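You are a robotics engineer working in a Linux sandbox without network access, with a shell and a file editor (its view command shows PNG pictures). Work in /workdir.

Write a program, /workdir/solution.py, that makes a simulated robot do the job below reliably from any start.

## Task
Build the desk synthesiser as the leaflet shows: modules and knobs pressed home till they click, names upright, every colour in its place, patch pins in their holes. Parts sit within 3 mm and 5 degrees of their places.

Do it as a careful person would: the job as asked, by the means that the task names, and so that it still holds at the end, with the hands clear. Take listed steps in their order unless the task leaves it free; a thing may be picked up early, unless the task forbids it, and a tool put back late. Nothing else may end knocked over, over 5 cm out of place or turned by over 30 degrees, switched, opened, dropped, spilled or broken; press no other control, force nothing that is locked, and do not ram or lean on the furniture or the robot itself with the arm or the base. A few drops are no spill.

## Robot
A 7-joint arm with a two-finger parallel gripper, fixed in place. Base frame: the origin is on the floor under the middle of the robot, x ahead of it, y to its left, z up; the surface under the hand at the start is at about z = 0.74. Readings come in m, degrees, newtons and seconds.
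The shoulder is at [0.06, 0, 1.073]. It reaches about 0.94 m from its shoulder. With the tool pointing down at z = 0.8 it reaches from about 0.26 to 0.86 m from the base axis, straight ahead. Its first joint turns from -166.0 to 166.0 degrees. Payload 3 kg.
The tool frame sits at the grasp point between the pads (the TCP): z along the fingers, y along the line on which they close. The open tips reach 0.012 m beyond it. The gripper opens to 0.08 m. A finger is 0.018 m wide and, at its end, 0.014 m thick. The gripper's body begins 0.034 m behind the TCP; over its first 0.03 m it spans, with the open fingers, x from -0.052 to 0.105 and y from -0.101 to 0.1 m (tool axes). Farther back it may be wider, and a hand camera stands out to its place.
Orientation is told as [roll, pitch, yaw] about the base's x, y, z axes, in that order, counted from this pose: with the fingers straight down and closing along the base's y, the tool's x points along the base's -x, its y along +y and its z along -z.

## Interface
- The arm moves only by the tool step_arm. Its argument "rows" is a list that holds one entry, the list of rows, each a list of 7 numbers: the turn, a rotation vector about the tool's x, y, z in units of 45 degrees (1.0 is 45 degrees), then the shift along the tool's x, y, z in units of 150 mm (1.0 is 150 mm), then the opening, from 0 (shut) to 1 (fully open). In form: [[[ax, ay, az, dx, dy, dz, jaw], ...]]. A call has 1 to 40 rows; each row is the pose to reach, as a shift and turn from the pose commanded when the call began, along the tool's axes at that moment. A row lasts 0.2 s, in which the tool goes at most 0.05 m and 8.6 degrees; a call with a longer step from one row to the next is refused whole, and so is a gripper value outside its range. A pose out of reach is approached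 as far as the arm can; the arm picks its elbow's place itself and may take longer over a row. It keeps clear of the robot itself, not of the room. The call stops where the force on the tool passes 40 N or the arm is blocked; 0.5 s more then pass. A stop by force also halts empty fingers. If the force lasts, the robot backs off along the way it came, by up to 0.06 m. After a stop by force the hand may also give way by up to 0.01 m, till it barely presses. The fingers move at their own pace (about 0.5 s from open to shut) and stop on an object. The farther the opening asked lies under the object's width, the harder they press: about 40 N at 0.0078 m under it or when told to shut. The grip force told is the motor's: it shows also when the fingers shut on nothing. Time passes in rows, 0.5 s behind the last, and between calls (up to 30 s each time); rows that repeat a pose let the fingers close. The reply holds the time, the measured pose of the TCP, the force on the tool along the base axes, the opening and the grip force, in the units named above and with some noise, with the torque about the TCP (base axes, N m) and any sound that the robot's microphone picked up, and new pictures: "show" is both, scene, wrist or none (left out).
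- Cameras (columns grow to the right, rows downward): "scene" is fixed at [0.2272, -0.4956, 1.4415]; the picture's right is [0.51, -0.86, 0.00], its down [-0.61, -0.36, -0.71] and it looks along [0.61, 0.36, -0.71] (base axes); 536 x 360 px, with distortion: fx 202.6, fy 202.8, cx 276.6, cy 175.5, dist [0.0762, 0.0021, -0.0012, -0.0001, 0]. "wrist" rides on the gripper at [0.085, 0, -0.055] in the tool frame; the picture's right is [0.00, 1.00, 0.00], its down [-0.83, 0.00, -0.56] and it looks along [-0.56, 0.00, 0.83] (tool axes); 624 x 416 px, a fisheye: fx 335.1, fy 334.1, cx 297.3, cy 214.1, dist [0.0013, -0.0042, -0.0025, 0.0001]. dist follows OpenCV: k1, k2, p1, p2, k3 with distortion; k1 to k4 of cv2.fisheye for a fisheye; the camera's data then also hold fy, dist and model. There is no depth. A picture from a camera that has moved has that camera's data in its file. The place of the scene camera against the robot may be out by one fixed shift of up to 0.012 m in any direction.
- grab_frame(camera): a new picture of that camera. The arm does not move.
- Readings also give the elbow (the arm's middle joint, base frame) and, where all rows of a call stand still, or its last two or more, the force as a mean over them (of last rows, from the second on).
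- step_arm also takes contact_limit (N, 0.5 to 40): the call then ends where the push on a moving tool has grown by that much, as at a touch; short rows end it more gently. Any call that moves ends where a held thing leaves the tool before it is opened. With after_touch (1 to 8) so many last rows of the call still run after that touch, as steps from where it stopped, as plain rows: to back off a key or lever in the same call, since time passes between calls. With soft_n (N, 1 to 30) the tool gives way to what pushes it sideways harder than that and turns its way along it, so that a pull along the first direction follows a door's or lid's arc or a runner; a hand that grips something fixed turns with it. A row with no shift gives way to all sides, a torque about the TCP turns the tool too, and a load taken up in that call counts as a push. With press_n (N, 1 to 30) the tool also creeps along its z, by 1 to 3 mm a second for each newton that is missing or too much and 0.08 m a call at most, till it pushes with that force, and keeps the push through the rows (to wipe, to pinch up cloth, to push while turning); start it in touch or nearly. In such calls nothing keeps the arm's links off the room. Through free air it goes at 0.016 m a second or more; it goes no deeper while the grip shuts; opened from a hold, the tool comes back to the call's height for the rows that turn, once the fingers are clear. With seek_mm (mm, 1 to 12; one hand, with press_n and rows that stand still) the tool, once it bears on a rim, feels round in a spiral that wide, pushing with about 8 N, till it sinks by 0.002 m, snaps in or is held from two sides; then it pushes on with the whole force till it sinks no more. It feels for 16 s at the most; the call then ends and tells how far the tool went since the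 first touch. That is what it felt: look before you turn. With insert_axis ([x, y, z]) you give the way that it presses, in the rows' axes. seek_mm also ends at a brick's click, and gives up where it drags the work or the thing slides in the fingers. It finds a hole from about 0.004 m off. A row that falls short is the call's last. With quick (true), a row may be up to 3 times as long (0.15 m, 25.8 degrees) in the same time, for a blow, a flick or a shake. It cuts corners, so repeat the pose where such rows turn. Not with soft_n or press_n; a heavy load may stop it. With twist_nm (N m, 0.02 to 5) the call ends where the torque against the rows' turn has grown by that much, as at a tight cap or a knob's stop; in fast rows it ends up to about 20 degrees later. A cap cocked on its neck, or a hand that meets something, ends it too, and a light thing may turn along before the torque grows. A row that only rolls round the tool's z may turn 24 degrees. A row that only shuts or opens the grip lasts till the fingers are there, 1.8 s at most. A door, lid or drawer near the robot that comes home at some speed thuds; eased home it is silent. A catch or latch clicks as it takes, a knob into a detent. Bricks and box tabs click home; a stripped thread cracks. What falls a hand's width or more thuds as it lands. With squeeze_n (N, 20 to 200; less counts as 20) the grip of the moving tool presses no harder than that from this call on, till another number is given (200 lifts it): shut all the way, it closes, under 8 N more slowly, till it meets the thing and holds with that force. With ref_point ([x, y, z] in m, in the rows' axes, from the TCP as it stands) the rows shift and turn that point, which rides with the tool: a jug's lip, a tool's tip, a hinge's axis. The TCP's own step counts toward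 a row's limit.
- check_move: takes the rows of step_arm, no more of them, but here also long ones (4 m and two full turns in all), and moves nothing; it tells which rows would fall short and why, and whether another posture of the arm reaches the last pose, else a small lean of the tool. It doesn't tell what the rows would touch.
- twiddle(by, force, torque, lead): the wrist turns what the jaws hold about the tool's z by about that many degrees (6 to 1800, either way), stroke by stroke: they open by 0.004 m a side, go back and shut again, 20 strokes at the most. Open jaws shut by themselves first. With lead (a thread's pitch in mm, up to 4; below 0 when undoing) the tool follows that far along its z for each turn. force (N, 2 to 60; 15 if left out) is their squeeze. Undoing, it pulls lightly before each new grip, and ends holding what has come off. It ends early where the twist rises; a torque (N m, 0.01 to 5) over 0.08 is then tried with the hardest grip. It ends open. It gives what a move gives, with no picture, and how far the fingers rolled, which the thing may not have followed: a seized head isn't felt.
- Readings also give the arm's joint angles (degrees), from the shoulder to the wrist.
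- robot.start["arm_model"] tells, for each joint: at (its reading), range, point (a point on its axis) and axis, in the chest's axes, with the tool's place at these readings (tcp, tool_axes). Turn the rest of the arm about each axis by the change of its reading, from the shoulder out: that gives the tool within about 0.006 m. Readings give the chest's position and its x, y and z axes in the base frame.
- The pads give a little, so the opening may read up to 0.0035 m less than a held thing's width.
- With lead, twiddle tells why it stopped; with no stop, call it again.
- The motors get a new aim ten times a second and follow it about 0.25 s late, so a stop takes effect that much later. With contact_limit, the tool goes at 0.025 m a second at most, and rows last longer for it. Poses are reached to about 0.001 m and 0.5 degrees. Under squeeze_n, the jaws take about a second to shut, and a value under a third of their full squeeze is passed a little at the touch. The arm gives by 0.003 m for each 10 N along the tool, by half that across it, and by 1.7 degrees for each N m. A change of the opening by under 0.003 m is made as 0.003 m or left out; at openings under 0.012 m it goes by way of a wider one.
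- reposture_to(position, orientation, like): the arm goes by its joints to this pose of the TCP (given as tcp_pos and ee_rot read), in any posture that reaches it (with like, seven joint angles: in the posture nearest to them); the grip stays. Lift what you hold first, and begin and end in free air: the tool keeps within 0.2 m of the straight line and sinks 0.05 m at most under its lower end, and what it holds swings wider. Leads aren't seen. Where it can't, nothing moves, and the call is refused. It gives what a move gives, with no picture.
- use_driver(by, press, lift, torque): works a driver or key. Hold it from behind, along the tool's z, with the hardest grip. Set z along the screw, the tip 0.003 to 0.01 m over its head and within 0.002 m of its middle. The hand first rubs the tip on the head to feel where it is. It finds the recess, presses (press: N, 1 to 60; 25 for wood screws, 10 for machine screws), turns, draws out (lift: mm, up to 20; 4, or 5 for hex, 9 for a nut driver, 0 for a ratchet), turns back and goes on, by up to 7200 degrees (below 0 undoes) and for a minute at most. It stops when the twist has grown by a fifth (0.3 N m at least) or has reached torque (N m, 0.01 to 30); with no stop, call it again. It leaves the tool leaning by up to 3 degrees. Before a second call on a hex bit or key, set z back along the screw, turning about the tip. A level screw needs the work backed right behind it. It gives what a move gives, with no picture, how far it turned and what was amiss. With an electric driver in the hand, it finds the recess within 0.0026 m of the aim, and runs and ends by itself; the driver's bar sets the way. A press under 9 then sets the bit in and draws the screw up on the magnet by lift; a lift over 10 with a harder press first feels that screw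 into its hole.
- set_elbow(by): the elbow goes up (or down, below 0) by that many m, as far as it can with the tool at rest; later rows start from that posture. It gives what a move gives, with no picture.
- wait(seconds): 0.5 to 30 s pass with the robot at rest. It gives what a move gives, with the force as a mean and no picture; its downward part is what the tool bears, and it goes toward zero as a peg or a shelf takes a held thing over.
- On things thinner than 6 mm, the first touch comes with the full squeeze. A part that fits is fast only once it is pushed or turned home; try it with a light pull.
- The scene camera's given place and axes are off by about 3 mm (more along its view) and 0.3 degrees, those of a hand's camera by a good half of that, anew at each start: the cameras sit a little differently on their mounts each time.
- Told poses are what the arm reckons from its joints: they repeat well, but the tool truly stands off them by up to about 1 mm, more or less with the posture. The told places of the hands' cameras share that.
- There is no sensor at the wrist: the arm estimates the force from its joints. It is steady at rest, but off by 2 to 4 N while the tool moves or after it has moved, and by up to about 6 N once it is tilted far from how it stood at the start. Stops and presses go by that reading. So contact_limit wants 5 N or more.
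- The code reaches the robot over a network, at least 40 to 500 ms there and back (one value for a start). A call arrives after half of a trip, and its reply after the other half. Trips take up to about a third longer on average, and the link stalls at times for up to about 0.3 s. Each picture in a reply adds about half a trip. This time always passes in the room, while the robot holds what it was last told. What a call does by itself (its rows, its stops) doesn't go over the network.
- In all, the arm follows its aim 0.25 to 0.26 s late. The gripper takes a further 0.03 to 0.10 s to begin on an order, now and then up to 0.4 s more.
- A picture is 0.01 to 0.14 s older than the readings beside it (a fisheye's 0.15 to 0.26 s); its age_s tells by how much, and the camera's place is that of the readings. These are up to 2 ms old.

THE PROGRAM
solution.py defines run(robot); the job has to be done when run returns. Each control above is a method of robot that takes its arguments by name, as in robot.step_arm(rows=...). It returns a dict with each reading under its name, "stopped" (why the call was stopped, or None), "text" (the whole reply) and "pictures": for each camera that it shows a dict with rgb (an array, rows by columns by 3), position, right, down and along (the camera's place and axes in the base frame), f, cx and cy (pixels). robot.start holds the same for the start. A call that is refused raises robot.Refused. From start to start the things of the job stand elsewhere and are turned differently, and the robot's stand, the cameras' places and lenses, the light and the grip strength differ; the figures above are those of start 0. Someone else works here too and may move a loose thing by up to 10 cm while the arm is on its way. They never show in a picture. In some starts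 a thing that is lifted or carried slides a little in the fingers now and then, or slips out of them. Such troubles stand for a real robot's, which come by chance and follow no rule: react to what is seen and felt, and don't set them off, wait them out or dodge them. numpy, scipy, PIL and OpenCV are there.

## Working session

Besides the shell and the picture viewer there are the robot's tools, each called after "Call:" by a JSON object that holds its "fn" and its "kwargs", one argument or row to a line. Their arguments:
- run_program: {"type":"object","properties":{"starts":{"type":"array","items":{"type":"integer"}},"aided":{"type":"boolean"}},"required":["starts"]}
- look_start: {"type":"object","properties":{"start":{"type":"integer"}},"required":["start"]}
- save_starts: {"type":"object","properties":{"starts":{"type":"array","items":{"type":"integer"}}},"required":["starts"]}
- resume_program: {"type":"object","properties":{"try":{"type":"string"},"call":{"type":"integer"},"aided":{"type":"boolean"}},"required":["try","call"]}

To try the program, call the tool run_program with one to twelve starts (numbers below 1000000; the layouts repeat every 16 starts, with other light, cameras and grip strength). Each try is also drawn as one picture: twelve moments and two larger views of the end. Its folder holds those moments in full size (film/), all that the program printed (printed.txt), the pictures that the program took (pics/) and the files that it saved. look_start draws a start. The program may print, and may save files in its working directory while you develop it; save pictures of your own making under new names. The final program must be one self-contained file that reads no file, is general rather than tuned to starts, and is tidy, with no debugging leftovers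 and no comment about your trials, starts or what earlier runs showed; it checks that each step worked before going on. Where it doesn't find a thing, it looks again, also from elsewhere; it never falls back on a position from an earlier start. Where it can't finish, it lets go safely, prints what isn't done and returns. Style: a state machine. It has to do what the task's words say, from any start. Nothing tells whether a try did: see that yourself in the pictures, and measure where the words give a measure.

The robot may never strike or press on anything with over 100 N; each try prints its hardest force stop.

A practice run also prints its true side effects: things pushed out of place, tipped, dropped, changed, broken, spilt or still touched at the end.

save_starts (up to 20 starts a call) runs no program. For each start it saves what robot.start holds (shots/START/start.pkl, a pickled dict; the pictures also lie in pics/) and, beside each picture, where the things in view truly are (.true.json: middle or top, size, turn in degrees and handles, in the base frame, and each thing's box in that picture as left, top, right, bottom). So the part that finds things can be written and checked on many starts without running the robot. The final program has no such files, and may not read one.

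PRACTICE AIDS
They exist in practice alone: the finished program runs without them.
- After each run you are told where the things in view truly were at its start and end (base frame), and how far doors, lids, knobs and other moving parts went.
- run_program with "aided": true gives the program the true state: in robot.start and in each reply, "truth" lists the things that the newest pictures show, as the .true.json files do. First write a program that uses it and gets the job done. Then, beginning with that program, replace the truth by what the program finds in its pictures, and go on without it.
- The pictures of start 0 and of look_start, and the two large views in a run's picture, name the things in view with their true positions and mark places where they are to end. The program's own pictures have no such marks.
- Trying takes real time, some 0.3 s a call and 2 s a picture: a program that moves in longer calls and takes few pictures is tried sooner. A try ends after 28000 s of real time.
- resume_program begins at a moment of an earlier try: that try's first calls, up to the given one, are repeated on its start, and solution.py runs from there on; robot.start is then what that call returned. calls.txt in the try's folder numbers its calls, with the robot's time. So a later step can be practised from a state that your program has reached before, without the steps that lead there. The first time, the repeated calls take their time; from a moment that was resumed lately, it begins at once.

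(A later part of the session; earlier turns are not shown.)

```bash
cd /workdir; cat src/48_hand.py
```

```text
# ------------------------------------------------------------------- travelling and looking

LEAST_QUALITY = {'cream': 0.42, 'black': 0.48, 'red': 0.45, 'yellow': 0.45, 'green': 0.45}
LEAST_MODULE_QUALITY = 0.55
LEAST_FALLEN_QUALITY = 0.5
SURE_MODULE_QUALITY = 0.62
BORE_DARKNESS = 0.13
BROADSIDE = np.array([90, -90, 60, -60, 120, -120, 0, 180])


class Pilot:
    """Takes the hand through the room, clear of all that is known to be there."""

    def __init__(self, arm, room):
        self.arm, self.room, self.kinematics = arm, room, arm.kinematics

    def travel(self, goal, load=None, show='none'):
        """Goes to a pose, by feel where the room is uncharted; load outlines a held thing in the tool's frame."""
        relief = Relief(self.room)
        path = self.route(goal, relief, load)
        if path is None and self.arm.elbow_sags():
            self.arm.lift_elbow()
            path = self.route(goal, relief, load)
        if path is None:
            self.unwind(goal)
            path = self.route(goal, relief, load)
        if path is None:
            raise Hindered('there is no way there')
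        path.append(path[-1])
        doubts = relief.doubt(np.array([pose.place for pose in path]), np.array([pose.axes for pose in path]))
        for doubtful, stretch in itertools.groupby(range(len(path)), lambda row: doubts[row] > 0):
            poses = [path[row] for row in stretch]
            care = {'contact_limit': 12.0} if doubtful else {}
            if not self.arm.run(poses, show if poses[-1] is path[-1] else 'none', **care):
                raise Hindered('the hand was stopped on its way')

    def unwind(self, goal):
        """Draws the hand up and in, and there takes a posture that suits the goal."""
        start, kinematics = self.arm.pose, self.kinematics
        inward = replace(start, place=kinematics.shoulder + 0.5 * heading(kinematics.azimuth(start.place)))
        inward = inward.at_height(DESK + 0.36)
        self.arm.go(start.at_height(max(start.place[2], DESK + 0.25)))
        self.arm.go(inward)
        turn = kinematics.azimuth(inward.place) - kinematics.azimuth(goal.place)
        self.arm.reposture(Pose(inward.place, goal.yaw + turn, goal.tilt / 2))

    def route(self, goal, relief, load):
        """Poses to the goal that the arm can follow, with the turn made where it is able to."""
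        start, kinematics = self.arm.pose, self.kinematics
        swing = (kinematics.azimuth(goal.place) - kinematics.azimuth(start.place)
                 - math.degrees(kinematics.posture_for(goal)[6] - self.arm.joints[6]))
        goal = replace(goal, yaw=start.yaw + swing + wrap(goal.yaw - start.yaw - swing))
        middle = (start.place + goal.place) / 2
        inward = middle + (0.55 - kinematics.radius(middle)) * heading(kinematics.azimuth(middle))
        for via in (None, goal.place, start.place, middle, inward):
            turning = [] if via is None else [replace(start, place=via), replace(goal, place=via)]
            corners = [start, *turning, goal]
            level = [start] + [pose for a, b in zip(corners, corners[1:]) for pose in line(a, b, 0.04)]
            cruise = self.lifted(level, relief, load)
            path = cruise[1:]
            if cruise[0].place[2] > start.place[2]:
                path = line(start, cruise[0], 0.025) + path
            if cruise[-1].place[2] > goal.place[2] + 0.001:
                path += cruise[-1:] + line(cruise[-1], goal, 0.025)
            postures = kinematics.follow(self.arm.joints, path)
            if postures is not None and self.arm_clear(postures, goal, relief):
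                return path
        return None

    def arm_clear(self, postures, goal, relief):
        """Whether the arm keeps clear on its way, and at the goal has the room that was planned."""
        postures = np.vstack([postures, self.kinematics.posture_for(goal)])
        *way, arrived, planned = relief.headroom(self.kinematics.links(postures))
        return min(way) >= min(0.008, way[0] - 0.002) and arrived > min(0.045, planned - 0.008)

    def lifted(self, poses, relief, load):
        """The poses raised so that the hand and its load pass over everything."""
        places, axes = np.array([pose.place for pose in poses]), np.array([pose.axes for pose in poses])
        points = np.concatenate([*(part[::5] for part in finger_points(self.arm.opening, self.arm.opening)),
                                 np.zeros((0, 3)) if load is None else load])
        needed = np.max([relief.floor(places, axes, points, 0.02) + 0.012,
                         DESK + 0.045 - (points @ axes.transpose(0, 2, 1))[..., 2].min(1),
                         relief.floor(places, axes, np.concatenate([BODY[::2], FLANGE]), 0.02) + 0.012], 0)
        apart = np.abs(np.subtract.outer(*[np.arange(len(poses))] * 2))
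        heights = np.maximum(places[:, 2], (needed - 0.012 * np.maximum(apart - 1, 0)).max(1))
        return [pose.at_height(z) for pose, z in zip(poses, heights)]


def sighting(target, yaw, tilt, distance):
    """The tool's place that has the target in the middle of the picture, at this distance."""
    return target - tool_axes(yaw, tilt) @ (CAMERA + distance * SIGHT)


def nearest(views, point, count):
    """So many of the views that show the point and its surroundings, the nearest first."""
    showing = [view for view in views if view.sees(point + 0.013 * heading(np.arange(0, 360, 60))).all()]
    return sorted(showing, key=lambda view: np.linalg.norm(view.position - point))[:count]


class Eyes:
    """Takes pictures with the hand camera and keeps the room's list of loose parts."""

    def __init__(self, pilot):
        self.pilot, self.arm, self.room, self.kinematics = pilot, pilot.arm, pilot.room, pilot.kinematics
        self.mount = np.zeros(6)
        self.white = None

    def adjust(self, views):
        for view in views:
            view.correct(self.mount)
            if self.white is not None:
                view.balance(self.white)
        return views

    def picture_from(self, pose, tidy=True):
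        """A picture from this pose; with tidy, an elbow that has sagged is lifted first."""
        self.arm.opening = FULL_OPENING
        self.pilot.travel(pose, show='wrist')
        if tidy and self.arm.elbow_sags():
            self.arm.lift_elbow()
            self.arm.rest(show='wrist')
        return self.adjust([View(self.arm.reply['pictures']['wrist'], self.arm.width)])[0]

    def look(self, target, distance, sides=(0.0,), yaws=None, tilt=27.0):
        """Pictures of the target, stepping aside by these lengths; yaws come in order of liking."""
        kinematics, planner = self.kinematics, Planner(self.kinematics, self.room)
        if yaws is None:
            yaws = self.arm.pose.yaw + np.arange(0.0, 360.0, 30.0)
            yaws = yaws[np.argsort(np.abs(kinematics.roll(target, yaws) - math.degrees(self.arm.joints[6])))]
        yaw, side = lattice(yaws, sides).T
        axes = tool_axes(yaw, tilt)
        for back in np.arange(0.0, 0.3, 0.05):
            places = sighting(target - back * heading(kinematics.azimuth(target)), yaw, tilt, distance)
            places += side[:, None] * axes[:, :, 1]
            rise = np.maximum(0, planner.relief.lowest(places, axes, FULL_OPENING, FULL_OPENING, 0.02) + 0.03 - places[:, 2])
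            places[:, 2] += rise
            worth = (planner.comfort(places, axes) - 15 * rise).reshape(len(yaws), -1).min(1)
            if np.isfinite(worth).any():
                first = len(sides) * (worth - 0.04 * np.arange(len(yaws))).argmax()
                return [self.picture_from(Pose(places[first + k], yaw[first], tilt), k == 0) for k in range(len(sides))]
        raise Hindered('there is no place to look from')

    def look_at_case(self, sides=(0.0,)):
        """Pictures of the whole case, from which its pose is brought up to date."""
        case = self.room.case
        views = self.look(case.at(0.02, 0.0), 0.25, sides, case.yaw + BROADSIDE)
        fitted = fit_case(views, case, 0.005)
        if fitted is None:
            modules = sum(seat.kind == 'module' for seat in self.room.fitted)
            _, rough = search(views, lambda step: draw_case(step, modules), PATCH_PANEL)[0]
            fitted = fit_case(views, rough, 0.009)
        if fitted is not None:
            self.room.case = fit_case(views, fitted, 0.002) or fitted
        return views if fitted else None

    def follow_tray(self, views):
        """Brings the tray's pose up to date, if the views show enough of it and it has been shifted."""
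        tray = self.room.tray
        edges = (outline(TRAY_HALF, 0.02)[0], outline(BLOCK_HALF, 0.01)[0] + (0, BLOCK_Y))
        if all(np.mean([view.sees(spread(tray.row, edge)) for view in views]) > 0.5 for edge in edges):
            quality, shifted = fit_tray(views, tray, 0.008)
            if quality > fit_tray(views, tray, 0.0)[0] + 0.09:
                self.room.tray = shifted

    def note(self, found, stale):
        """Takes the found parts into the list, in place of the stale ones and of their doubles."""
        known = self.room.loose
        taken = [seat.part(self.room.case) for seat in self.room.fitted]
        self.room.loose = [part for part in known if part not in stale]
        for part in sorted(found, key=lambda part: -part.quality):
            if any(part.overlaps(other) for other in taken):
                continue
            taken.append(part)
            part.failures = max([old.failures for old in known if part.overlaps(old)], default=0)
            self.room.loose = [old for old in self.room.loose if not part.overlaps(old)] + [part]
            self.room.clear_round(part)

    def find_modules(self, views, colours, frame=None, reach=1.0):
        """Lists the modules of these colours that lie about level within reach of the frame."""
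        frame, found = frame or self.room.case, []
        for colour in colours:
            seeds = []
            for _, seed in module_seeds(views, colour):
                if (self.room.on_desk(seed.at(), 0.04) and frame.covers(seed.at(), reach) and len(seeds) < 4
                        and all(np.linalg.norm(seed.at() - other.at()) > 0.03 for other in seeds)
                        and not self.room.case.covers(seed.at(), CASE_HALF)):
                    seeds.append(seed)
            for seed in seeds:
                near = nearest(views, seed.at(), 3)
                if len(near) >= 2:
                    found.append(fit_module(near, colour, np.append(seed.row, (0, 0)), 0.006))
        found = [module for module in found if module.quality > LEAST_MODULE_QUALITY and self.may_rest(module)]
        self.note(found, [part for part in self.room.loose if part.kind == 'module' and frame.covers(part.centre, 0.05)])

    def find_fallen(self, views, colour, frame, reach):
        """Lists the module of this colour within reach of the frame, however and wherever it lies."""
        seeds, found = fallen_seeds(views, colour, frame, reach, self.room.case), []
        for _ in range(5):
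            normals = module_axes(seeds)[:, :, 2]
            alike = (np.linalg.norm(seeds[:, :3] - seeds[0, :3], axis=1) < 0.015) & (normals @ normals[0] > 0.85)
            found.append(fit_module(views, colour, seeds[alike][:10], 0.005))
            seeds = seeds if alike.all() else seeds[~alike]
        best = max(found, key=lambda module: module.quality - (not self.may_rest(module)))
        best = max(best, fit_module(views, colour, best.row, 0.002), key=lambda module: module.quality)
        if best.quality > LEAST_FALLEN_QUALITY and self.may_rest(best):
            self.note([best], [])

    def may_rest(self, module):
        """Whether a module could lie there: over the desk, neither in it nor in the case's walls."""
        sunk = self.room.case.covers(module.centre, CASE_HALF) and module.centre[2] < PATCH_PANEL - 0.002
        return self.room.on_desk(module.centre, 0.04) and -0.005 < module.foot - DESK < 0.065 and not sunk

    def find_small_parts(self, views, frame, reach, leniency=()):
        """Lists the loose knobs and pins within reach of the frame, and drops those gone from its middle."""
        found = []
        for colour, seed in part_seeds(views, frame, np.array([reach, reach]) + 0.02):
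            near = nearest(views, seed, 3)
            if len(near) >= 2 and frame.covers(seed, reach) and self.room.on_desk(seed, 0.02):
                part = fit_part(near, colour, seed, self.room.ground_under(seed))
                least = LEAST_QUALITY[colour] + 0.1 * self.room.case.covers(part.centre, CASE_HALF)
                if part.quality + dict(leniency).get(colour, 0.0) > least and self.settle(part, views):
                    found.append(part)
        self.note(found, [part for part in self.room.loose if part.kind != 'module'
                          and frame.covers(part.centre, 0.05) and len(nearest(views, part.centre, 2)) == 2])

    def settle(self, part, views):
        """Sets a part on what lies under it and tells its ends apart; whether it rests there at all."""
        ground = self.room.ground_under(part.centre)
        beside = part.centre + np.outer(np.linspace(-0.024, 0.024, 17), part.axis)
        level = all(self.room.ground_under(point) == ground for point in beside)
        if abs(part.axis[2]) < (0.2 if level else 0.06):
            part.axis = heading(bearing(part.axis))
        gap = part.foot - ground
        if gap < (0.006 if level else 0.002) and (part.standing or abs(part.axis[2]) < 0.1):
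            toward = np.mean([unit(view.position - part.centre) for view in nearest(views, part.centre, 3) or views], 0)
            part.centre = part.centre - gap * toward / toward[2]
        if part.standing:
            part.axis = UP if part.kind == 'pin' and not self.room.hole_at(part.centre) else -UP
        elif part.kind == 'pin':
            part.axis = part.axis * math.copysign(1, tip_lead(nearest(views, part.centre, 3) or views, part))
        part.way_known = part.kind == 'pin'
        return -0.006 < gap < (0.004 if part.standing else 0.012)

    def find_bore(self, knob, views):
        """Points the knob's axis at its bored end, looking along it if it lies on its side."""
        if not knob.standing:
            yaws = bearing(knob.axis) + np.array([0, 180, 20, -20, 160, -160, 40, -40, 140, -140])
            views = self.look(knob.centre, 0.17, yaws=yaws, tilt=-8.0)
        for end in (1, -1):
            darkness = [value for value in (bore_darkness(view, knob, end) for view in views) if value is not None]
            if darkness:
                knob.axis = knob.axis * (end if np.mean(darkness) > BORE_DARKNESS else -end)
                knob.way_known = True
                return

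    def in_place(self, views, home):
        """Whether the views show the part at its home."""
        if home.kind == 'module':
            seen = fit_module(views, home.colour, home.row, 0.001)
            return seen.quality > LEAST_FALLEN_QUALITY and np.linalg.norm(seen.centre - home.centre) < 0.003
        crown = home.crown + 0.0045 * heading(np.arange(0, 360, 45))
        return tint_score(views, crown, home.colour) > 0.3
```

```bash
cd /workdir; cat src/50_job.py
```

```text
# ----------------------------------------------------------------------------------- the job

MOST_TRIES = 14
ENTRY = {'module': 0.027, 'knob': 0.010, 'pin': 0.013}
CLICK_FORCE = 28.0


def leaflet():
    """The seats in the order in which the leaflet fills them."""
    modules = [Seat(f'{name} module', 'module', colour, x, 0.0) for (name, colour, _), x in zip(MODULES, BAYS)]
    knobs = [Seat(f'{place} knob of the {module.name}', 'knob', colour, module.x, y, module)
             for module, (_, _, colours) in zip(modules, MODULES)
             for place, colour, y in zip(('upper', 'lower'), colours, SHAFTS)]
    pins = [Seat(f'{colour} pin in {hole}', 'pin', colour, *HOLES[4 * 'ABCD'.index(hole[0]) + int(hole[1]) - 1])
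            for colour, hole in PINS]
    return modules + knobs + pins


class Job:
    """The state machine: each state does one step, checks it and returns the next state."""

    def __init__(self, robot):
        self.arm, self.room = Arm(robot), Room()
        self.kinematics = self.arm.kinematics
        self.pilot = Pilot(self.arm, self.room)
        self.eyes = Eyes(self.pilot)
        self.seats = leaflet()
        self.views = []
        self.seat = self.part = self.grasp = self.home = self.goal = None
        self.lost_at = []
        self.failed_grasps = []
        self.seated = False
        self.clicks = self.pops = 0
        self.searches = self.reviews = self.hindrances = 0

    def run(self):
        state = self.find_case
        while state:
            try:
                state = state()
            except Slipped:
                state = self.after_slip
            except Hindered:
                state = self.back_off

    @property
    def open_seats(self):
        return [seat for seat in self.seats if seat not in self.room.fitted]

    @property
    def wanted_modules(self):
        return [seat.colour for seat in self.open_seats if seat.kind == 'module']

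    @property
    def click_owed(self):
        """Whether the part in hand has yet to click, or a latch has opened since the last check."""
        return self.arm.clicks < self.clicks + (self.seat.kind != 'pin')

    def overview(self, azimuth, outward):
        """A picture from high over this bearing, with the camera's side toward the robot or away."""
        target = np.append(self.kinematics.shoulder[:2], DESK) + (0.55 if outward else 0.68) * heading(azimuth)
        yaw, tilt = (azimuth + 180.0, 40.0) if outward else (azimuth, 15.0)
        return self.eyes.picture_from(Pose(sighting(target, yaw, tilt, 0.5), yaw, tilt))

    # Getting to know the room.

    def find_case(self):
        """Looks round till the case is in sight, then charts the desk about it."""
        glances = []
        for azimuth in (25, -10, 60, 95, -45, 130, -80):
            glances.append(self.overview(azimuth, outward=False))
            score, case = search(glances[-1:], lambda step: draw_case(step, 0), PATCH_PANEL)[0]
            if score > 0.62:
                break
        else:
            score, case = search(glances, lambda step: draw_case(step, 0), PATCH_PANEL)[0]
        middle = self.kinematics.azimuth(case.at())
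        self.views = [self.overview(middle + turn, outward=False) for turn in (-70, -35, 0, 35)]
        self.views += [self.overview(middle + turn, outward=True) for turn in (52, 17, -17, -52)]
        self.room.case = search(self.views, lambda step: draw_case(step, 0), PATCH_PANEL)[0][1]
        self.room.chart(self.views)
        return self.calibrate

    def calibrate(self):
        """Measures the case, and the camera's mount with it, on the patch holes from four sides."""
        eyes, room = self.eyes, self.room
        if not (eyes.look_at_case() or eyes.look_at_case((-0.05, 0.05))):
            return self.finish
        middle, views = room.case.at(*HOLES.mean(0)), []
        for turn, tilt, distance in ((170, 10, 0.2), (70, 10, 0.2), (0, 20, 0.26), (-70, 0, 0.18))[::-1]:
            yaws = self.kinematics.azimuth(middle) + turn + np.array([0, -20, 20, -40, 40])
            views += eyes.look(middle, distance, yaws=yaws, tilt=tilt)
        for play in (0.007, 0.002):
            room.case = fit_case(views, room.case, play, eyes.mount) or room.case
        eyes.white = panel_colour(eyes.adjust(views), room.case)
        self.views = eyes.adjust(self.views + views)
        eyes.look_at_case()
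        return self.find_parts

    def find_parts(self):
        """Finds the modules, the tray, and the knobs and pins on and round it."""
        eyes, room = self.eyes, self.room
        eyes.find_modules(self.views, self.wanted_modules)
        trays = []
        for score, tray in search(self.views, draw_tray, BOARD)[:5]:
            quality, tray = fit_tray(nearest(self.views, tray.at(), 4) or self.views, replace(tray, z=RIM), 0.006)
            trays.append((score + 2 * quality - room.case.covers(tray.at(), CASE_HALF + 0.06), tray))
        tray = max(trays, key=lambda item: item[0])[1]
        close = [view for y, side in ((-0.13, 0.09), (0.0, -0.09), (0.13, 0.09))
                 for view in eyes.look(tray.at(0.0, y), 0.29, (-side, side), tray.yaw + BROADSIDE)]
        room.tray = fit_tray(close, tray, 0.003)[1]
        self.views += close
        room.chart(self.views)
        eyes.find_small_parts(close, room.tray, 0.27)
        self.views = []
        return self.choose

    def search_again(self):
        """Looks over the desk for a missing part, from other places each time."""
        self.searches += 1
        room = self.room
        yaws = 75.0 * self.searches + np.arange(0.0, 360.0, 30.0)
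        toward_tray = unit(room.tray.at(z=DESK) - room.case.at(z=DESK))
        row = room.case.at(z=DESK) + np.outer((-0.2, -0.32, 0.0, -0.44, 0.2), toward_tray)
        tray = [room.tray.at(x, y) for x, y in ((0, 0), (0, 0.15), (0, -0.15), (-0.14, 0.08), (-0.14, -0.08))]
        places = np.array([*row, *tray] if self.seat.kind == 'module' else [*tray, *row[::-1]])
        places += 0.03 * heading(130.0 * self.searches)
        tilt = 0.0 if self.seat.kind == 'module' and self.searches % 2 else 27.0
        for point in (*self.lost_at, *places[room.on_desk(places, -0.05)]):
            self.scan(point, 0.27, 0.17, yaws, tilt)
            if any(part.failures < 3 and self.plain(part) for part in self.candidates()):
                return self.choose
        self.seat.tries += 3
        return self.choose

    @staticmethod
    def plain(part):
        """Whether the part was seen well enough to stop looking for it."""
        return part.kind != 'module' or part.quality > SURE_MODULE_QUALITY

    def scan(self, point, distance, reach, yaws=None, tilt=27.0):
        """Takes a stereo pair of this place and renews what is known of the parts there."""
        views, frame = self.eyes.look(point, distance, (-distance / 4, distance / 4), yaws, tilt), Frame(*point, 0.0)
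        if self.seat.kind != 'module':
            self.eyes.follow_tray(views)
            self.eyes.find_small_parts(views, frame, reach, {self.seat.colour: 0.005 * self.seat.tries})
            return views
        self.eyes.find_modules(views, self.wanted_modules, frame, reach + 0.06)
        if not any(self.plain(part) and frame.covers(part.centre, reach + 0.06) for part in self.candidates()):
            self.eyes.find_fallen(views, self.seat.colour, frame, reach)
        return views

    # One part after the other.

    def candidates(self):
        return [part for part in self.room.loose if (part.kind, part.colour) == (self.seat.kind, self.seat.colour)]

    def choose(self):
        """Takes up the leaflet's next seat and a part for it, first one that is in the way on the case."""
        ready = [seat for seat in self.open_seats if seat.tries < MOST_TRIES and seat.base not in self.open_seats]
        if not ready:
            return self.review
        self.seat = ready[0]
        parts = [part for part in self.candidates() if part.failures < 5]
        if not parts:
            return self.search_again
        self.part = max(parts, key=lambda part: part.quality - 0.15 * part.failures
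                        + 0.4 * (part.kind != 'module' and self.room.case.covers(part.centre, CASE_HALF)))
        return self.inspect

    def inspect(self):
        """Looks closely at the chosen part, which may have been moved since it was last seen."""
        self.seat.tries += 1
        known = self.part
        yaws, tilt = 100.0 * known.failures + np.arange(0.0, 360.0, 30.0) if known.failures else None, 27.0
        if known.kind == 'module' and not known.standing:
            yaws = bearing(known.axis) + (-1) ** known.failures * np.array([20, -20, 50, -50, 80, -80, 120, -120, 180])
            tilt -= min(known.slant, 32.0)
        views = self.scan(known.centre, 0.22, 0.06, yaws, tilt)
        same = [part for part in self.candidates() if part is not known
                and np.linalg.norm(part.centre - known.centre) < 0.04]
        if not same:
            self.room.loose = [part for part in self.room.loose if part is not known]
            if known.kind != 'module':
                self.eyes.find_small_parts(views, known.frame, 0.16)
            return self.choose
        self.part = min(same, key=lambda part: np.linalg.norm(part.centre - known.centre))
        self.part.failures = max(self.part.failures, known.failures * self.part.overlaps(known))
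        for seat in self.open_seats:
            if self.part.sits_like(seat.part(self.room.case)):
                self.seat = seat
                return self.adopt
        if self.part.kind == 'module' and not self.part.standing:
            return self.inspect if known.standing else self.plan
        if self.part.kind == 'knob':
            self.eyes.find_bore(self.part, views)
        return self.plan if self.part.way_known else self.give_up_part

    def adopt(self):
        """Leaves a part that is found in its seat there, and presses it if it has to click."""
        self.room.loose.remove(self.part)
        self.home, self.seated = self.seat.part(self.room.case), True
        return self.check if self.part.kind == 'pin' else self.press_home

    def give_up_part(self):
        self.part.failures += 1
        return self.choose

    def plan(self):
        """Chooses a grasp that leads to the seat, or else to a place where the part lies better."""
        part, planner = self.part, Planner(self.kinematics, self.room, self.part)
        module, lying = part.kind == 'module', not part.standing
        grasps = planner.grasps(part)
        if lying and not module and (part.failures or all(grasp.value < 1.2 for grasp in grasps)):
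            grasps += planner.skewed_grasps(part)
        for grasp in grasps:
            grasp.value -= 0.5 * sum(grasp.pose.resembles(pose) for pose in self.failed_grasps)
        grasps.sort(key=lambda grasp: -grasp.value)
        homes = [] if module and lying else [self.seat.part(self.room.case)]
        if part.kind == 'pin' and lying:
            homes += self.room.block_homes(part)
        for least in (1.3, -np.inf):
            good = [grasp for grasp in grasps if grasp.value > least]
            for self.home in homes:
                self.grasp, self.goal = planner.direct(good, self.home)
                if self.grasp:
                    return self.grip
            self.home, self.grasp = None, planner.indirect(good if part.failures < 2 or not part.upright else [])
            if self.grasp:
                return self.grip
            awkward = lying and not any(grasp.value > (0.2 if module else 0.8) for grasp in grasps)
            if (awkward or lying and least < 0) and part.failures < 4 and planner.nudging(part):
                return self.nudge
        return self.give_up_part

    def nudge(self):
        """Rolls a hemmed-in knob or pin into the open, or tips an overturned module back."""
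        pose, shift = Planner(self.kinematics, self.room, self.part).nudging(self.part)
        self.arm.opening = FULL_OPENING if self.part.kind == 'module' else 0.0
        self.pilot.travel(pose.moved(0.016 * UP))
        self.arm.go(pose.moved(-0.001 * UP), step=0.002, contact_limit=6.0)
        self.arm.ease()
        self.arm.go(self.arm.pose.moved(shift), step=0.003, contact_limit=15.0)
        self.arm.rise(0.03)
        self.part.centre = self.part.centre + shift / 2
        return self.inspect if self.seat.tries < MOST_TRIES else self.choose

    def grip(self):
        """Closes on the part and lifts it, if the fingers get down and find its width."""
        arm, grasp = self.arm, self.grasp
        arm.opening = grasp.opening
        self.failed_grasps.append(grasp.pose)
        self.pilot.travel(grasp.pose.moved(0.02 * heading(grasp.pose.yaw + 90.0, grasp.pose.bank + 90.0)))
        if arm.feel_to(grasp.pose) < 0.003:
            arm.shut()
            if abs(arm.width + 0.001 - grasp.width) < 0.001 + 0.07 * grasp.width:
                self.failed_grasps.pop()
                self.room.take(self.part)
                grasp.offset = ((self.part.centre - arm.place) @ arm.axes - grasp.centre) * (1, 0, 1)
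                arm.held_width = arm.width
                arm.rise(0.018)
                return self.insert if self.home else self.set_down
            arm.open_to(grasp.opening)
        arm.rise(0.03)
        self.part.failures += 1
        return self.inspect if self.seat.tries < MOST_TRIES else self.choose

    def carry_to(self, pose):
        self.pilot.travel(pose, (self.part.bulk() - self.grasp.pose.place) @ self.grasp.pose.axes)

    def release(self):
        self.arm.open_to(self.grasp.width + 0.007)
        self.arm.rise(0.035)

    def as_held(self, pose):
        """The planned pose, corrected for where the fingers have truly closed on the part."""
        return pose.moved(-pose.axes @ self.grasp.offset)

    def insert(self):
        """Brings the held part into its bay, shaft or hole, and presses what has to click."""
        arm, kind, pose = self.arm, self.part.kind, self.as_held(self.goal)
        self.carry_to(pose.moved((ENTRY[kind] + 0.007) * UP))
        if arm.feel_to(pose.moved(0.0015 * UP)) > 0.004:
            arm.ease()
            arm.press(10.0, rows=3, seek_mm=5)
        if arm.place[2] - pose.place[2] > ENTRY[kind] - 0.004:
            arm.rise(0.015)
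            self.part.failures += 1
            return self.set_down
        if kind != 'pin' and self.click_owed:
            arm.press(CLICK_FORCE)
        self.release()
        if not self.room.case.covers(self.home.centre, CASE_HALF):
            return self.left_at(self.home)
        self.seated = False
        return self.press_home if self.click_owed else self.check

    def press_home(self):
        """Presses the part with the shut fingertips till it clicks; after a pop also those near it."""
        arm = self.arm
        parts = [seat.part(self.room.case) for seat in (self.seat, *self.room.fitted) if seat.kind != 'pin']
        parts.sort(key=lambda part: np.linalg.norm(part.centre - self.home.centre))
        arm.shut()
        for part in parts[:6 if arm.pops > self.pops else 1]:
            if self.click_owed:
                pose = Planner(self.kinematics, self.room).touching(part.crown, arm.pose.yaw)
                self.pilot.travel(pose.moved(0.016 * UP))
                arm.feel_to(pose)
                arm.press(30.0, rows=10)
                arm.rise(0.02)
        return self.check

    def check(self):
        """Looks whether the part is in its place, and where the case now stands."""
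        views = self.eyes.look_at_case() or self.eyes.look_at_case((-0.05, 0.05))
        clicked = self.seat.kind != 'pin' and not self.click_owed
        self.clicks, self.pops = self.arm.clicks, self.arm.pops
        if clicked or self.seated or views and self.eyes.in_place(views, self.seat.part(self.room.case)):
            self.room.fitted.append(self.seat)
            self.lost_at = []
        else:
            self.lost_at = [self.home.centre]
            self.scan(self.home.centre, 0.22, 0.12)
        return self.choose

    def set_down(self):
        """Puts the held part down where it suits the next grasp, or else where it came from."""
        resting = Planner(self.kinematics, self.room).resting(self.grasp)
        pose, part = resting[:2] if resting else (self.grasp.pose, self.part)
        pose = self.as_held(pose)
        self.carry_to(pose.moved(ENTRY[part.kind] * UP))
        self.arm.feel_to(pose)
        self.arm.ease()
        self.release()
        if self.home:
            self.eyes.look_at_case()
        return self.left_at(part)

    def left_at(self, part):
        failures = self.part.failures if self.home else (self.part.failures + 1) * self.part.upright
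        self.part = replace(part, failures=failures)
        self.room.loose.append(self.part)
        return self.inspect if self.seat.tries < MOST_TRIES else self.choose

    # Mishaps, and the end.

    def after_slip(self):
        """Looks for the part that has left the fingers, a little way back along their path."""
        back = (self.grasp.pose.place - self.arm.place)[:2]
        under = np.append(self.arm.place[:2] + unit(back) * min(0.07, np.linalg.norm(back)), DESK)
        self.lost_at = [under]
        self.arm.rise(0.04)
        self.arm.rest(8)
        self.scan(under, 0.27, 0.17)
        return self.choose

    def back_off(self):
        """Frees the hand after a move that failed, puts down what it holds and tries anew."""
        self.hindrances += 1
        if self.hindrances > 12:
            return self.finish
        self.arm.rise(0.04)
        if self.arm.held_width:
            return self.set_down
        if self.seat is None:
            return self.find_case
        self.seat.tries += 1
        return self.give_up_part if self.part else self.choose

    def review(self):
        """Looks over the work once more, and goes back to what is not in its place."""
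        self.reviews += 1
        views = self.eyes.look_at_case((-0.05, 0.05))
        amiss = [seat for seat in self.room.fitted if views and seat.kind == 'pin'
                 and not self.eyes.in_place(views, seat.part(self.room.case))]
        self.room.fitted = [seat for seat in self.room.fitted if seat not in amiss]
        for seat in self.open_seats:
            seat.tries = min(seat.tries, MOST_TRIES // 2)
        for part in self.room.loose:
            part.failures = min(part.failures, 1)
        return self.choose if self.open_seats and self.reviews < 3 else self.finish

    def finish(self):
        """Leaves the hand open and clear of the desk, and tells what is not done."""
        for seat in self.open_seats:
            print(f'Not done: the {seat.name}.')
        try:
            if self.arm.held_width:
                self.arm.feel_to(self.arm.pose.at_height(DESK + 0.012))
            self.arm.open_to(self.arm.width + 0.01)
            self.arm.go(self.arm.pose.at_height(max(self.arm.place[2], DESK + 0.25)))
        except (Slipped, Hindered):
            print('The hand could not be drawn back.')


def run(robot):
    Job(robot).run()
```

```bash
cd /workdir; cat src/10_base.py src/20_arm.py
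```

```text
"""Builds the desk synthesiser: modules into the case, knobs onto the shafts, pins into the holes.

Lengths are in metres and angles in degrees. The case's frame has x toward the patch panel and
y toward the end where the names stand; a module's frame has y toward its name.
"""
import itertools
import math
from dataclasses import dataclass, replace
from functools import cached_property

import cv2
import numpy as np
from scipy import ndimage
from scipy.optimize import least_squares
from scipy.spatial.transform import Rotation

UP = np.array([0.0, 0.0, 1.0])

# The leaflet: modules from left to right with their upper and lower knobs, then the pins.
MODULES = (('oscillator', 'silver', ('red', 'black')),
           ('filter', 'blue', ('cream', 'black')),
           ('envelope', 'orange', ('black', 'cream')),
           ('echo', 'green', ('cream', 'red')),
           ('output', 'black', ('red',)))
PINS = (('red', 'A1'), ('red', 'C2'), ('yellow', 'B3'), ('yellow', 'D4'),
        ('green', 'D1'), ('green', 'A4'))

# Heights above the floor.
DESK = 0.740
BOARD = DESK + 0.006
RIM = DESK + 0.009
BLOCK = DESK + 0.021
PATCH_PANEL = DESK + 0.040
MODULE_PANEL = DESK + 0.042

# Sizes of the parts, and the places in the case's frame.
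CASE_HALF = np.array([0.180, 0.070])
MODULE_HALF = np.array([0.0225, 0.064])
MODULE_HEIGHT = 0.028
TAB_HALF = np.array([0.0045, 0.011])
TAB_HEIGHT = 0.018
MODULE_BOXES = np.array([[(-0.0225, -0.064, -0.002), (0.0225, 0.064, 0.0)],
                         [(-0.0195, -0.052, -0.0273), (0.0195, 0.052, -0.002)],
                         [(-0.004, -0.0102, 0.0), (0.004, 0.0102, 0.0175)]])
SHAFTS = (0.034, -0.034)
BAYS = -0.141 + 0.0455 * np.arange(5)
HOLES = np.array([(0.088 + 0.022 * column, 0.022 - 0.022 * row)
                  for column in range(4) for row in range(4)])
TRAY_HALF = np.array([0.085, 0.145])
RIM_WIDTH = 0.0035
BLOCK_HALF = np.array([0.070, 0.040])
BLOCK_Y = 0.085
BLOCK_HOLES = np.array([(x, BLOCK_Y + y) for x in (-0.05, 0.0, 0.05) for y in (-0.025, 0.025)])
RADIUS = {'knob': 0.008, 'pin': 0.006}
LENGTH = {'knob': 0.017, 'pin': 0.020}
TIP_RADIUS = 0.0023
TIP_LENGTH = 0.013

FULL_OPENING = 0.08
STRAIGHT_ELBOW = 34.0
LINK_RADIUS = 0.062

# The hand camera's place and line of sight in the tool's frame.
CAMERA = np.array([0.085, 0.0, -0.055])
SIGHT = np.array([-0.562, 0.0, 0.827])


def unit(v):
    return v / np.maximum(np.linalg.norm(v, axis=-1, keepdims=True), 1e-12)


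def wrap(angle):
    return (angle + 180.0) % 360.0 - 180.0


def bearing(v):
    return np.degrees(np.arctan2(v[..., 1], v[..., 0]))


def heading(yaw, rise=0.0):
    """Unit vectors at these bearings, rising by so many degrees."""
    yaw, rise = np.broadcast_arrays(np.radians(yaw), np.radians(rise))
    return np.stack([np.cos(yaw) * np.cos(rise), np.sin(yaw) * np.cos(rise), np.sin(rise)], -1)


def tool_axes(yaw, tilt, bank=0.0):
    """The tool's axes as columns; a tilt above 0 lifts the camera's side, a bank the side of its y."""
    yaw, tilt, bank = np.broadcast_arrays(yaw, tilt, bank)
    ahead, up = heading(yaw), heading(yaw + 90.0, bank + 90.0)
    cos, sin = np.cos(np.radians(tilt))[..., None], np.sin(np.radians(tilt))[..., None]
    return np.stack([sin * up - cos * ahead, heading(yaw + 90.0, bank), -sin * ahead - cos * up], -1)


def tool_angles(axes):
    """The yaw, tilt and bank of a tool with these axes."""
    yaw, bank = bearing(axes[..., 1]) - 90.0, np.degrees(np.arcsin(axes[..., 2, 1]))
    return yaw, np.degrees(np.arctan2(axes[..., 2, 0], -axes[..., 2, 2])), bank


def lattice(*axes):
    """All combinations of the values, one to a row."""
    return np.stack(np.meshgrid(*axes, indexing='ij'), -1).reshape(-1, len(axes))


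def outline(half, step):
    """Points round a rectangle and their outward normals."""
    points, normals = [], []
    for axis, sign in itertools.product((0, 1), (-1, 1)):
        side = half[1 - axis]
        along = np.linspace(-side, side, max(2, int(2 * side / step)) + 2)[1:-1]
        points.append(np.insert(along[:, None], axis, sign * half[axis], 1))
        normals.append(np.tile(sign * np.eye(2)[axis], (len(along), 1)))
    return np.concatenate(points), np.concatenate(normals)


def spread(poses, points):
    """Flat points of a thing's frame in the room, for poses given as rows of x, y, z, yaw."""
    poses = np.asarray(poses, float)[..., None, :]
    points = np.asarray(points, float)
    return (poses[..., :3] + points[..., :1] * heading(poses[..., 3])
            + points[..., 1:2] * heading(poses[..., 3] + 90.0))


@dataclass
class Frame:
    """A flat thing's middle, at the height of its face, and its turn."""
    x: float
    y: float
    z: float
    yaw: float

    @property
    def row(self):
        return np.array([self.x, self.y, self.z, self.yaw])

    def at(self, x=0.0, y=0.0, z=None):
        point = spread(self.row, [(x, y)])[0]
        return point if z is None else np.append(point[:2], z)

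    def local(self, points):
        offset = np.asarray(points)[..., :2] - (self.x, self.y)
        return np.stack([offset @ heading(self.yaw)[:2], offset @ heading(self.yaw + 90.0)[:2]], -1)

    def box(self, half, x=0.0, y=0.0):
        return spread(self.row, np.array([(-1, -1), (1, -1), (1, 1), (-1, 1)]) * half + (x, y))

    def covers(self, points, half):
        return (np.abs(self.local(points)) <= half).all(-1)


# ----------------------------------------------------------------------------------- the arm

@dataclass
class Pose:
    """The tool's place, yaw, tilt and bank."""
    place: np.ndarray
    yaw: float
    tilt: float
    bank: float = 0.0

    @property
    def axes(self):
        return tool_axes(self.yaw, self.tilt, self.bank)

    def moved(self, shift):
        return replace(self, place=self.place + shift)

    def resembles(self, other):
        return (np.linalg.norm(self.place - other.place) < 0.012 and abs(wrap(self.yaw - other.yaw)) < 20
                and abs(self.tilt - other.tilt) < 12)

    def at_height(self, z):
        return replace(self, place=np.append(self.place[:2], z))


class Kinematics:
    """The arm as seven turns about the axes given in the arm model."""

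    def __init__(self, start):
        model = start['arm_model']
        origin, chest = np.array(start['chest position']), np.array(start['chest axes']).T
        self.zero = np.radians(model['at'])
        self.limits = np.radians(model['range']).T
        self.points = origin + np.array(model['point']) @ chest.T
        self.axes = unit(np.array(model['axis']) @ chest.T)
        self.tcp = origin + chest @ np.array(model['tcp'])
        self.tool = Rotation.from_matrix(chest @ np.array(model['tool_axes']).T).as_matrix()
        self.shoulder = self.points[0]

    def azimuth(self, places):
        return bearing(places - self.shoulder)

    def radius(self, places):
        return np.linalg.norm((places - self.shoulder)[..., :2], axis=-1)

    def roll(self, places, yaws):
        """About the last joint's angle for this yaw of the tool."""
        middle = np.degrees(self.limits[:, 6].mean())
        return middle + wrap(self.azimuth(places) - yaws - middle)

    def forward(self, joints):
        """Tool place, tool axes, joint points and joint axes for a batch of postures."""
        turn, shift = np.tile(np.eye(3), (len(joints), 1, 1)), np.zeros((len(joints), 3))
        points, axes = np.empty((2, len(joints), 7, 3))
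        for i, axis in enumerate(self.axes):
            points[:, i], axes[:, i] = turn @ self.points[i] + shift, turn @ axis
            turn = turn @ Rotation.from_rotvec(np.outer(joints[:, i] - self.zero[i], axis)).as_matrix()
            shift = points[:, i] - turn @ self.points[i]
        return turn @ self.tcp + shift, turn @ self.tool, points, axes

    def links(self, joints):
        """For each posture, the middles of balls that stand for the wrist and the forearm."""
        tcp, axes, points, pivots = self.forward(joints)
        wrist, side, back = points[:, 5], pivots[:, 5], unit(points[:, 3] - points[:, 5])
        balls = [tcp - length * axes[:, :, 2] for length in (0.15, 0.21, 0.27)]
        balls += [wrist + aside * side + behind * back for aside, behind in (
            (-0.01, 0.0), (0.04, 0.0), (0.085, 0.0), (0.065, 0.07), (0.055, 0.14), (0.02, 0.21), (0.0, 0.3))]
        return np.stack(balls, 1)

    def solve(self, places, axes, joints, steps=25):
        """Postures for these tool poses near the given ones, and the degrees they have to spare."""
        for step in range(steps + 1):
            at, now, points, pivots = self.forward(joints)
            turn = Rotation.from_matrix(axes @ now.transpose(0, 2, 1)).as_rotvec()
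            miss = np.concatenate([places - at, 0.25 * turn], 1)
            size = np.linalg.norm(miss, axis=1)
            if step == steps or size.max() < 2e-4:
                break
            rates = np.concatenate([np.cross(pivots, at[:, None] - points), 0.25 * pivots], 2)
            damped = rates.transpose(0, 2, 1) @ rates + (1e-4 + 0.1 * size ** 2)[:, None, None] * np.eye(6)
            joints = np.clip(joints + (rates @ np.linalg.solve(damped, miss[..., None]))[..., 0], *self.limits)
        spare = np.degrees(np.minimum(joints - self.limits[0], self.limits[1] - joints).min(1))
        spare = np.minimum(spare, np.degrees(joints[:, 3]) - STRAIGHT_ELBOW)
        return joints, np.where(size < 1e-3, spare, -1.0)

    def posture(self, places, axes):
        """Postures with the elbow up for these tool poses, and the degrees they have to spare."""
        seeds = np.tile([0.0, 25.0, 0.0, 110.0, 0.0, 45.0, 0.0], (len(places), 1))
        seeds[:, 0], seeds[:, 6] = self.azimuth(places), self.roll(places, tool_angles(axes)[0])
        return self.solve(places, axes, np.clip(np.radians(seeds), *self.limits))

    def posture_for(self, pose):
        return self.posture(pose.place[None], pose.axes[None])[0][0]

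    def follow(self, joints, poses):
        """The postures in which the arm runs through these poses from this one; None if it can't."""
        postures = [joints[None]]
        for pose in poses:
            after, spare = self.solve(pose.place[None], pose.axes[None], postures[-1], steps=8)
            if spare[0] < 1.0 or np.abs(after - postures[-1]).max() > 0.6:
                return None
            postures.append(after)
        return np.concatenate(postures)


class Slipped(Exception):
    """The held thing has left the fingers."""


class Hindered(Exception):
    """A move could not be made as planned."""


class Arm:
    """Moves the tool in the base frame and keeps the latest readings."""

    def __init__(self, robot):
        self.robot = robot
        self.kinematics = Kinematics(robot.start)
        self.reply = robot.start
        self.opening = FULL_OPENING
        self.held_width = None
        self.clicks = self.pops = 0

    @property
    def place(self):
        return np.array(self.reply['tcp_pos'])

    @property
    def axes(self):
        return Rotation.from_euler('xyz', self.reply['ee_rot'], degrees=True).as_matrix() @ tool_axes(0.0, 0.0)

    @property
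    def pose(self):
        return Pose(self.place, *tool_angles(self.axes))

    @property
    def joints(self):
        return np.radians(self.reply['joint angles'])

    @property
    def width(self):
        return self.reply['grip_width']

    def call(self, control, **arguments):
        """Uses one of the robot's controls, listens for latches and notices a lost hold."""
        try:
            self.reply = control(**arguments)
        except self.robot.Refused as refusal:
            raise Hindered(str(refusal)) from None
        sounds = ' '.join(text for text in self.reply['text'].split('\n') if text.startswith('heard'))
        self.pops += sounds.count('pop')
        self.clicks += sounds.count('snap') + sounds.count('click') - sounds.count('pop')
        if self.held_width is not None and self.width < min(0.004, self.held_width / 2):
            self.held_width = None
            raise Slipped()

    def send(self, steps, show='none', **options):
        """One call of step_arm with these turns and shifts; whether it ran to its end."""
        rows = [[*map(float, step), self.opening / FULL_OPENING] for step in steps]
        self.call(self.robot.step_arm, rows=[rows], show=show, **options)
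        return not self.reply['stopped'] and 'out of reach' not in self.reply['text']

    def run(self, poses, show='none', **options):
        """Runs through poses that lie a row apart; whether the tool came to the last."""
        for first in range(0, len(poses), 40):
            place, axes = self.place, self.axes
            steps = [np.append(Rotation.from_matrix(axes.T @ pose.axes).as_rotvec() / (np.pi / 4),
                               (pose.place - place) @ axes / 0.15) for pose in poses[first:first + 40]]
            if not self.send(steps, show if first + 40 >= len(poses) else 'none', **options):
                return False
        return True

    def go(self, goal, step=0.02, **options):
        """Goes straight to a pose nearby."""
        start = self.pose
        goal = replace(goal, yaw=start.yaw + wrap(goal.yaw - start.yaw))
        return self.run(line(start, goal, step), **options)

    def feel_to(self, goal):
        """Goes slowly to the pose, or as far as the first touch; the height that is still missing."""
        self.go(goal, step=0.005, contact_limit=8.0)
        return self.place[2] - goal.place[2]

    def rise(self, height):
        return self.go(self.pose.moved(height * UP), step=0.012)

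    def rest(self, rows=1, **options):
        return self.send(np.zeros((rows, 6)), **options)

    def open_to(self, opening):
        self.held_width = None
        self.opening = min(opening, FULL_OPENING)
        self.rest(2)

    def shut(self):
        self.opening = 0.0
        self.rest(3)

    def press(self, force, rows=6, **options):
        """Presses straight down and then takes most of the load off again."""
        self.rest(rows, press_n=force, insert_axis=[float(-z) for z in self.axes[2]], **options)
        self.ease()

    def ease(self):
        excess = self.reply['wrist_force'][2] - 6.0
        if excess > 4.0:
            self.send([np.append(np.zeros(3), 0.00022 * excess * self.axes[2] / 0.15)])

    def elbow_sags(self):
        """Whether the elbow has wandered from the place over the arm that the plans count on."""
        postures = np.array([self.joints, self.kinematics.posture_for(self.pose)])
        now, planned = self.kinematics.forward(postures)[2][:, 3]
        return np.linalg.norm(now - planned) > 0.035 and now[2] < planned[2] - 0.002

    def lift_elbow(self):
        self.call(self.robot.set_elbow, by=0.3)

    def reposture(self, goal):
        """Goes to the pose by the joints, into the posture with the elbow up."""
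        angles = Rotation.from_matrix(goal.axes @ tool_axes(0.0, 0.0)).as_euler('xyz', degrees=True)
        self.call(self.robot.reposture_to, position=goal.place.tolist(), orientation=angles.tolist(),
                  like=np.degrees(self.kinematics.posture_for(goal)).tolist())


def line(start, goal, step):
    """Poses a row apart from start to goal."""
    shift, angles = goal.place - start.place, np.array([start.yaw, start.tilt, start.bank])
    turn = (goal.yaw, goal.tilt, goal.bank) - angles
    count = max(1, math.ceil(np.linalg.norm(shift) / step), math.ceil(np.linalg.norm(turn) / 7.5))
    return [Pose(start.place + share * shift, *(angles + share * turn)) for share in np.arange(1, count + 1) / count]
```

```bash
cd /workdir/dev; cat t_chart3.py; cat rp.py; cat stops.sh; cat lg.sh; ls
```

```text
from t_chart2 import *
import sol
_sw=sol.sweep_levels
def one(st):
    R=Run(st); V,C=true_survey(R,False); f=R.d+'sweep.pkl'
    if not os.path.exists(f): pickle.dump(np.float32(_sw(V+C,0.004)),open(f,'wb'))
    sol.sweep_levels=lambda *a: pickle.load(open(f,'rb'))
    room=R.room(); room.chart(V+C)
    return cv2.resize(roommap(room,st[-2:]),(213,149),interpolation=cv2.INTER_AREA)
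if __name__=='__main__':
    runs=sorted(os.path.basename(d[:-1]) for d in glob.glob('/workdir/runs/0[12]*/') if os.path.exists(d+'state.pkl') and os.path.basename(d[:-1])>'017')
    runs=list({r.split('_')[1]:r for r in runs if r[:3]!='019' and r[:3]!='021' and r[-2:] not in ('52','55')}.values())[-36:]
    ims=Pool(2).map(one,runs,1)
    while len(ims)%6: ims.append(0*ims[0])
    cv2.imwrite('/workdir/v/a.png',np.vstack([np.hstack(ims[i:i+6]) for i in range(0,len(ims),6)])[...,::-1])
"""Offline access to a debug run: R=Run('016_start35'); R.view(n), R.room()."""
from ds import *
import glob, json
class Run:
    def __init__(s, name):
        s.d = glob.glob(f'/workdir/runs/*{name}')[-1] + '/'; s.calls = pickle.load(open(s.d + 'calls.pkl', 'rb')); s.st = pickle.load(open(s.d + 'state.pkl', 'rb'))
        s.pics = [i for i, c in enumerate(s.calls) if i and not isinstance(c[2], str) and c[2].get('pictures')]
        s.files = dict(zip(s.pics, sorted(glob.glob(s.d + 'pics/*_wrist.png'), key=lambda f: int(os.path.basename(f).split('_')[0]))[1:]))
        s.K = Kinematics(s.calls[0][2])
    def reply(s, n):
        r = dict(s.calls[n][2]); r['pictures'] = {k: dict(v) for k, v in r['pictures'].items()}
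        if n in s.files: r['pictures']['wrist']['rgb'] = cv2.imread(s.files[n])[..., ::-1].copy()
        return r
    def view(s, n):
        r = s.reply(n); v = View(r['pictures']['wrist'], r['grip_width']); v.correct(s.st['mount']); v.name = n
        if s.st['white'] is not None: v.balance(s.st['white'])
        return v
    def views(s, a, b): return [s.view(n) for n in s.pics if a <= n <= b]
    def room(s):
        r = Room(); r.desk, r.furniture = s.st['desk'], s.st['furniture']; r.case = Frame(*s.st['case']); r.tray = s.st['tray'] is not None and Frame(*s.st['tray']) or None; return r
    def eyes(s):
        e = Eyes.__new__(Eyes); e.room = s.room(); e.kinematics = s.K; return e
def roommap(room, txt=''):
    z = cv2.dilate(Relief(room).heights, np.ones((3, 3)))[::4, ::4]
    col = cv2.applyColorMap(np.clip((z - 0.70) / 0.3 * 255, 0, 255).astype(np.uint8), cv2.COLORMAP_JET)[..., ::-1].copy()
    h, w = room.desk.shape; col = col[:h, :w]; col[(room.desk == 0) & (z[:h, :w] < .741)] = 0
    im = np.transpose(col, (1, 0, 2))[::-1, ::-1].astype(np.uint8).copy()[20:300, 40:440]; cv2.putText(im, txt, (2, 14), 0, .5, (255, 255, 255)); return im
#!/bin/sh
# stops.sh BATCH: force stops, stops while travelling, and sounds other than snaps
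for d in /workdir/runs/$1_*; do awk -v d=$(basename $d) '/^[a-z_]+ \[/{s=$0} /passed its limit|blocked|Hindered|REFUSED/{print d, s, substr($0,5,95)} /heard/{if($0!~/heard: snap *$/ && $0!~/heard: snap \|/){match($0,/heard: [^|]*/); print d, s, $1, substr($0,RSTART,40)}}' $d/log.txt; done
#!/bin/sh
# lg.sh run first last: log lines between two call numbers
awk -v a=$2 -v b=$3 '/^    #/{n=substr($1,2)+0} n>=a-1&&n<=b' runs/*$1/log.txt | grep -v '^  loose' | sed -E 's/stopped in row ([0-9]+): ([^;]{0,40})[^|]*/S\1:\2/; s/contact_limit/cl/; s/stops so far[^|]*//; s/\| stopped in row.*//' | cut -c1-${4:-170}
__pycache__
a.py
build.sh
cal.pkl
cc005.pkl
data.py
dev_chart.py
dr.py
drop_tail.py
ds.py
e1.py
e2.py
e3.py
ed.py
el_tail.py
geo.py
gt6.pkl
ins.py
keep018.py
kin.py
lg.sh
lib0.py
m1.py
m2.py
m6.py
m7.py
mis_tail.py
mont.py
parts.pkl
rp.py
sol.py
stops.sh
t1.py
t2.py
t3.py
t4.py
t5.py
t6.py
t_bore.py
t_case.py
t_chart.py
t_chart2.py
t_chart3.py
t_cmd.py
t_col.py
t_edge.py
t_f.py
t_f2.py
t_f3.py
t_f4.py
t_f5.py
t_link.py
t_m10.py
t_m11.py
t_m6a.py
t_m6b.py
t_m6c.py
t_m7.py
t_m8.py
t_m9.py
t_mod.py
t_or.py
t_p1.py
t_p64.py
t_p64b.py
t_p64c.py
t_parts.py
t_plan.py
t_room.py
t_room2.py
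t_room3.py
t_room4.py
t_small.py
t_survey.py
t_sw.py
t_tray.py
t_tray2.py
tail.py
tray.pkl
tray2.pkl
var.py
```

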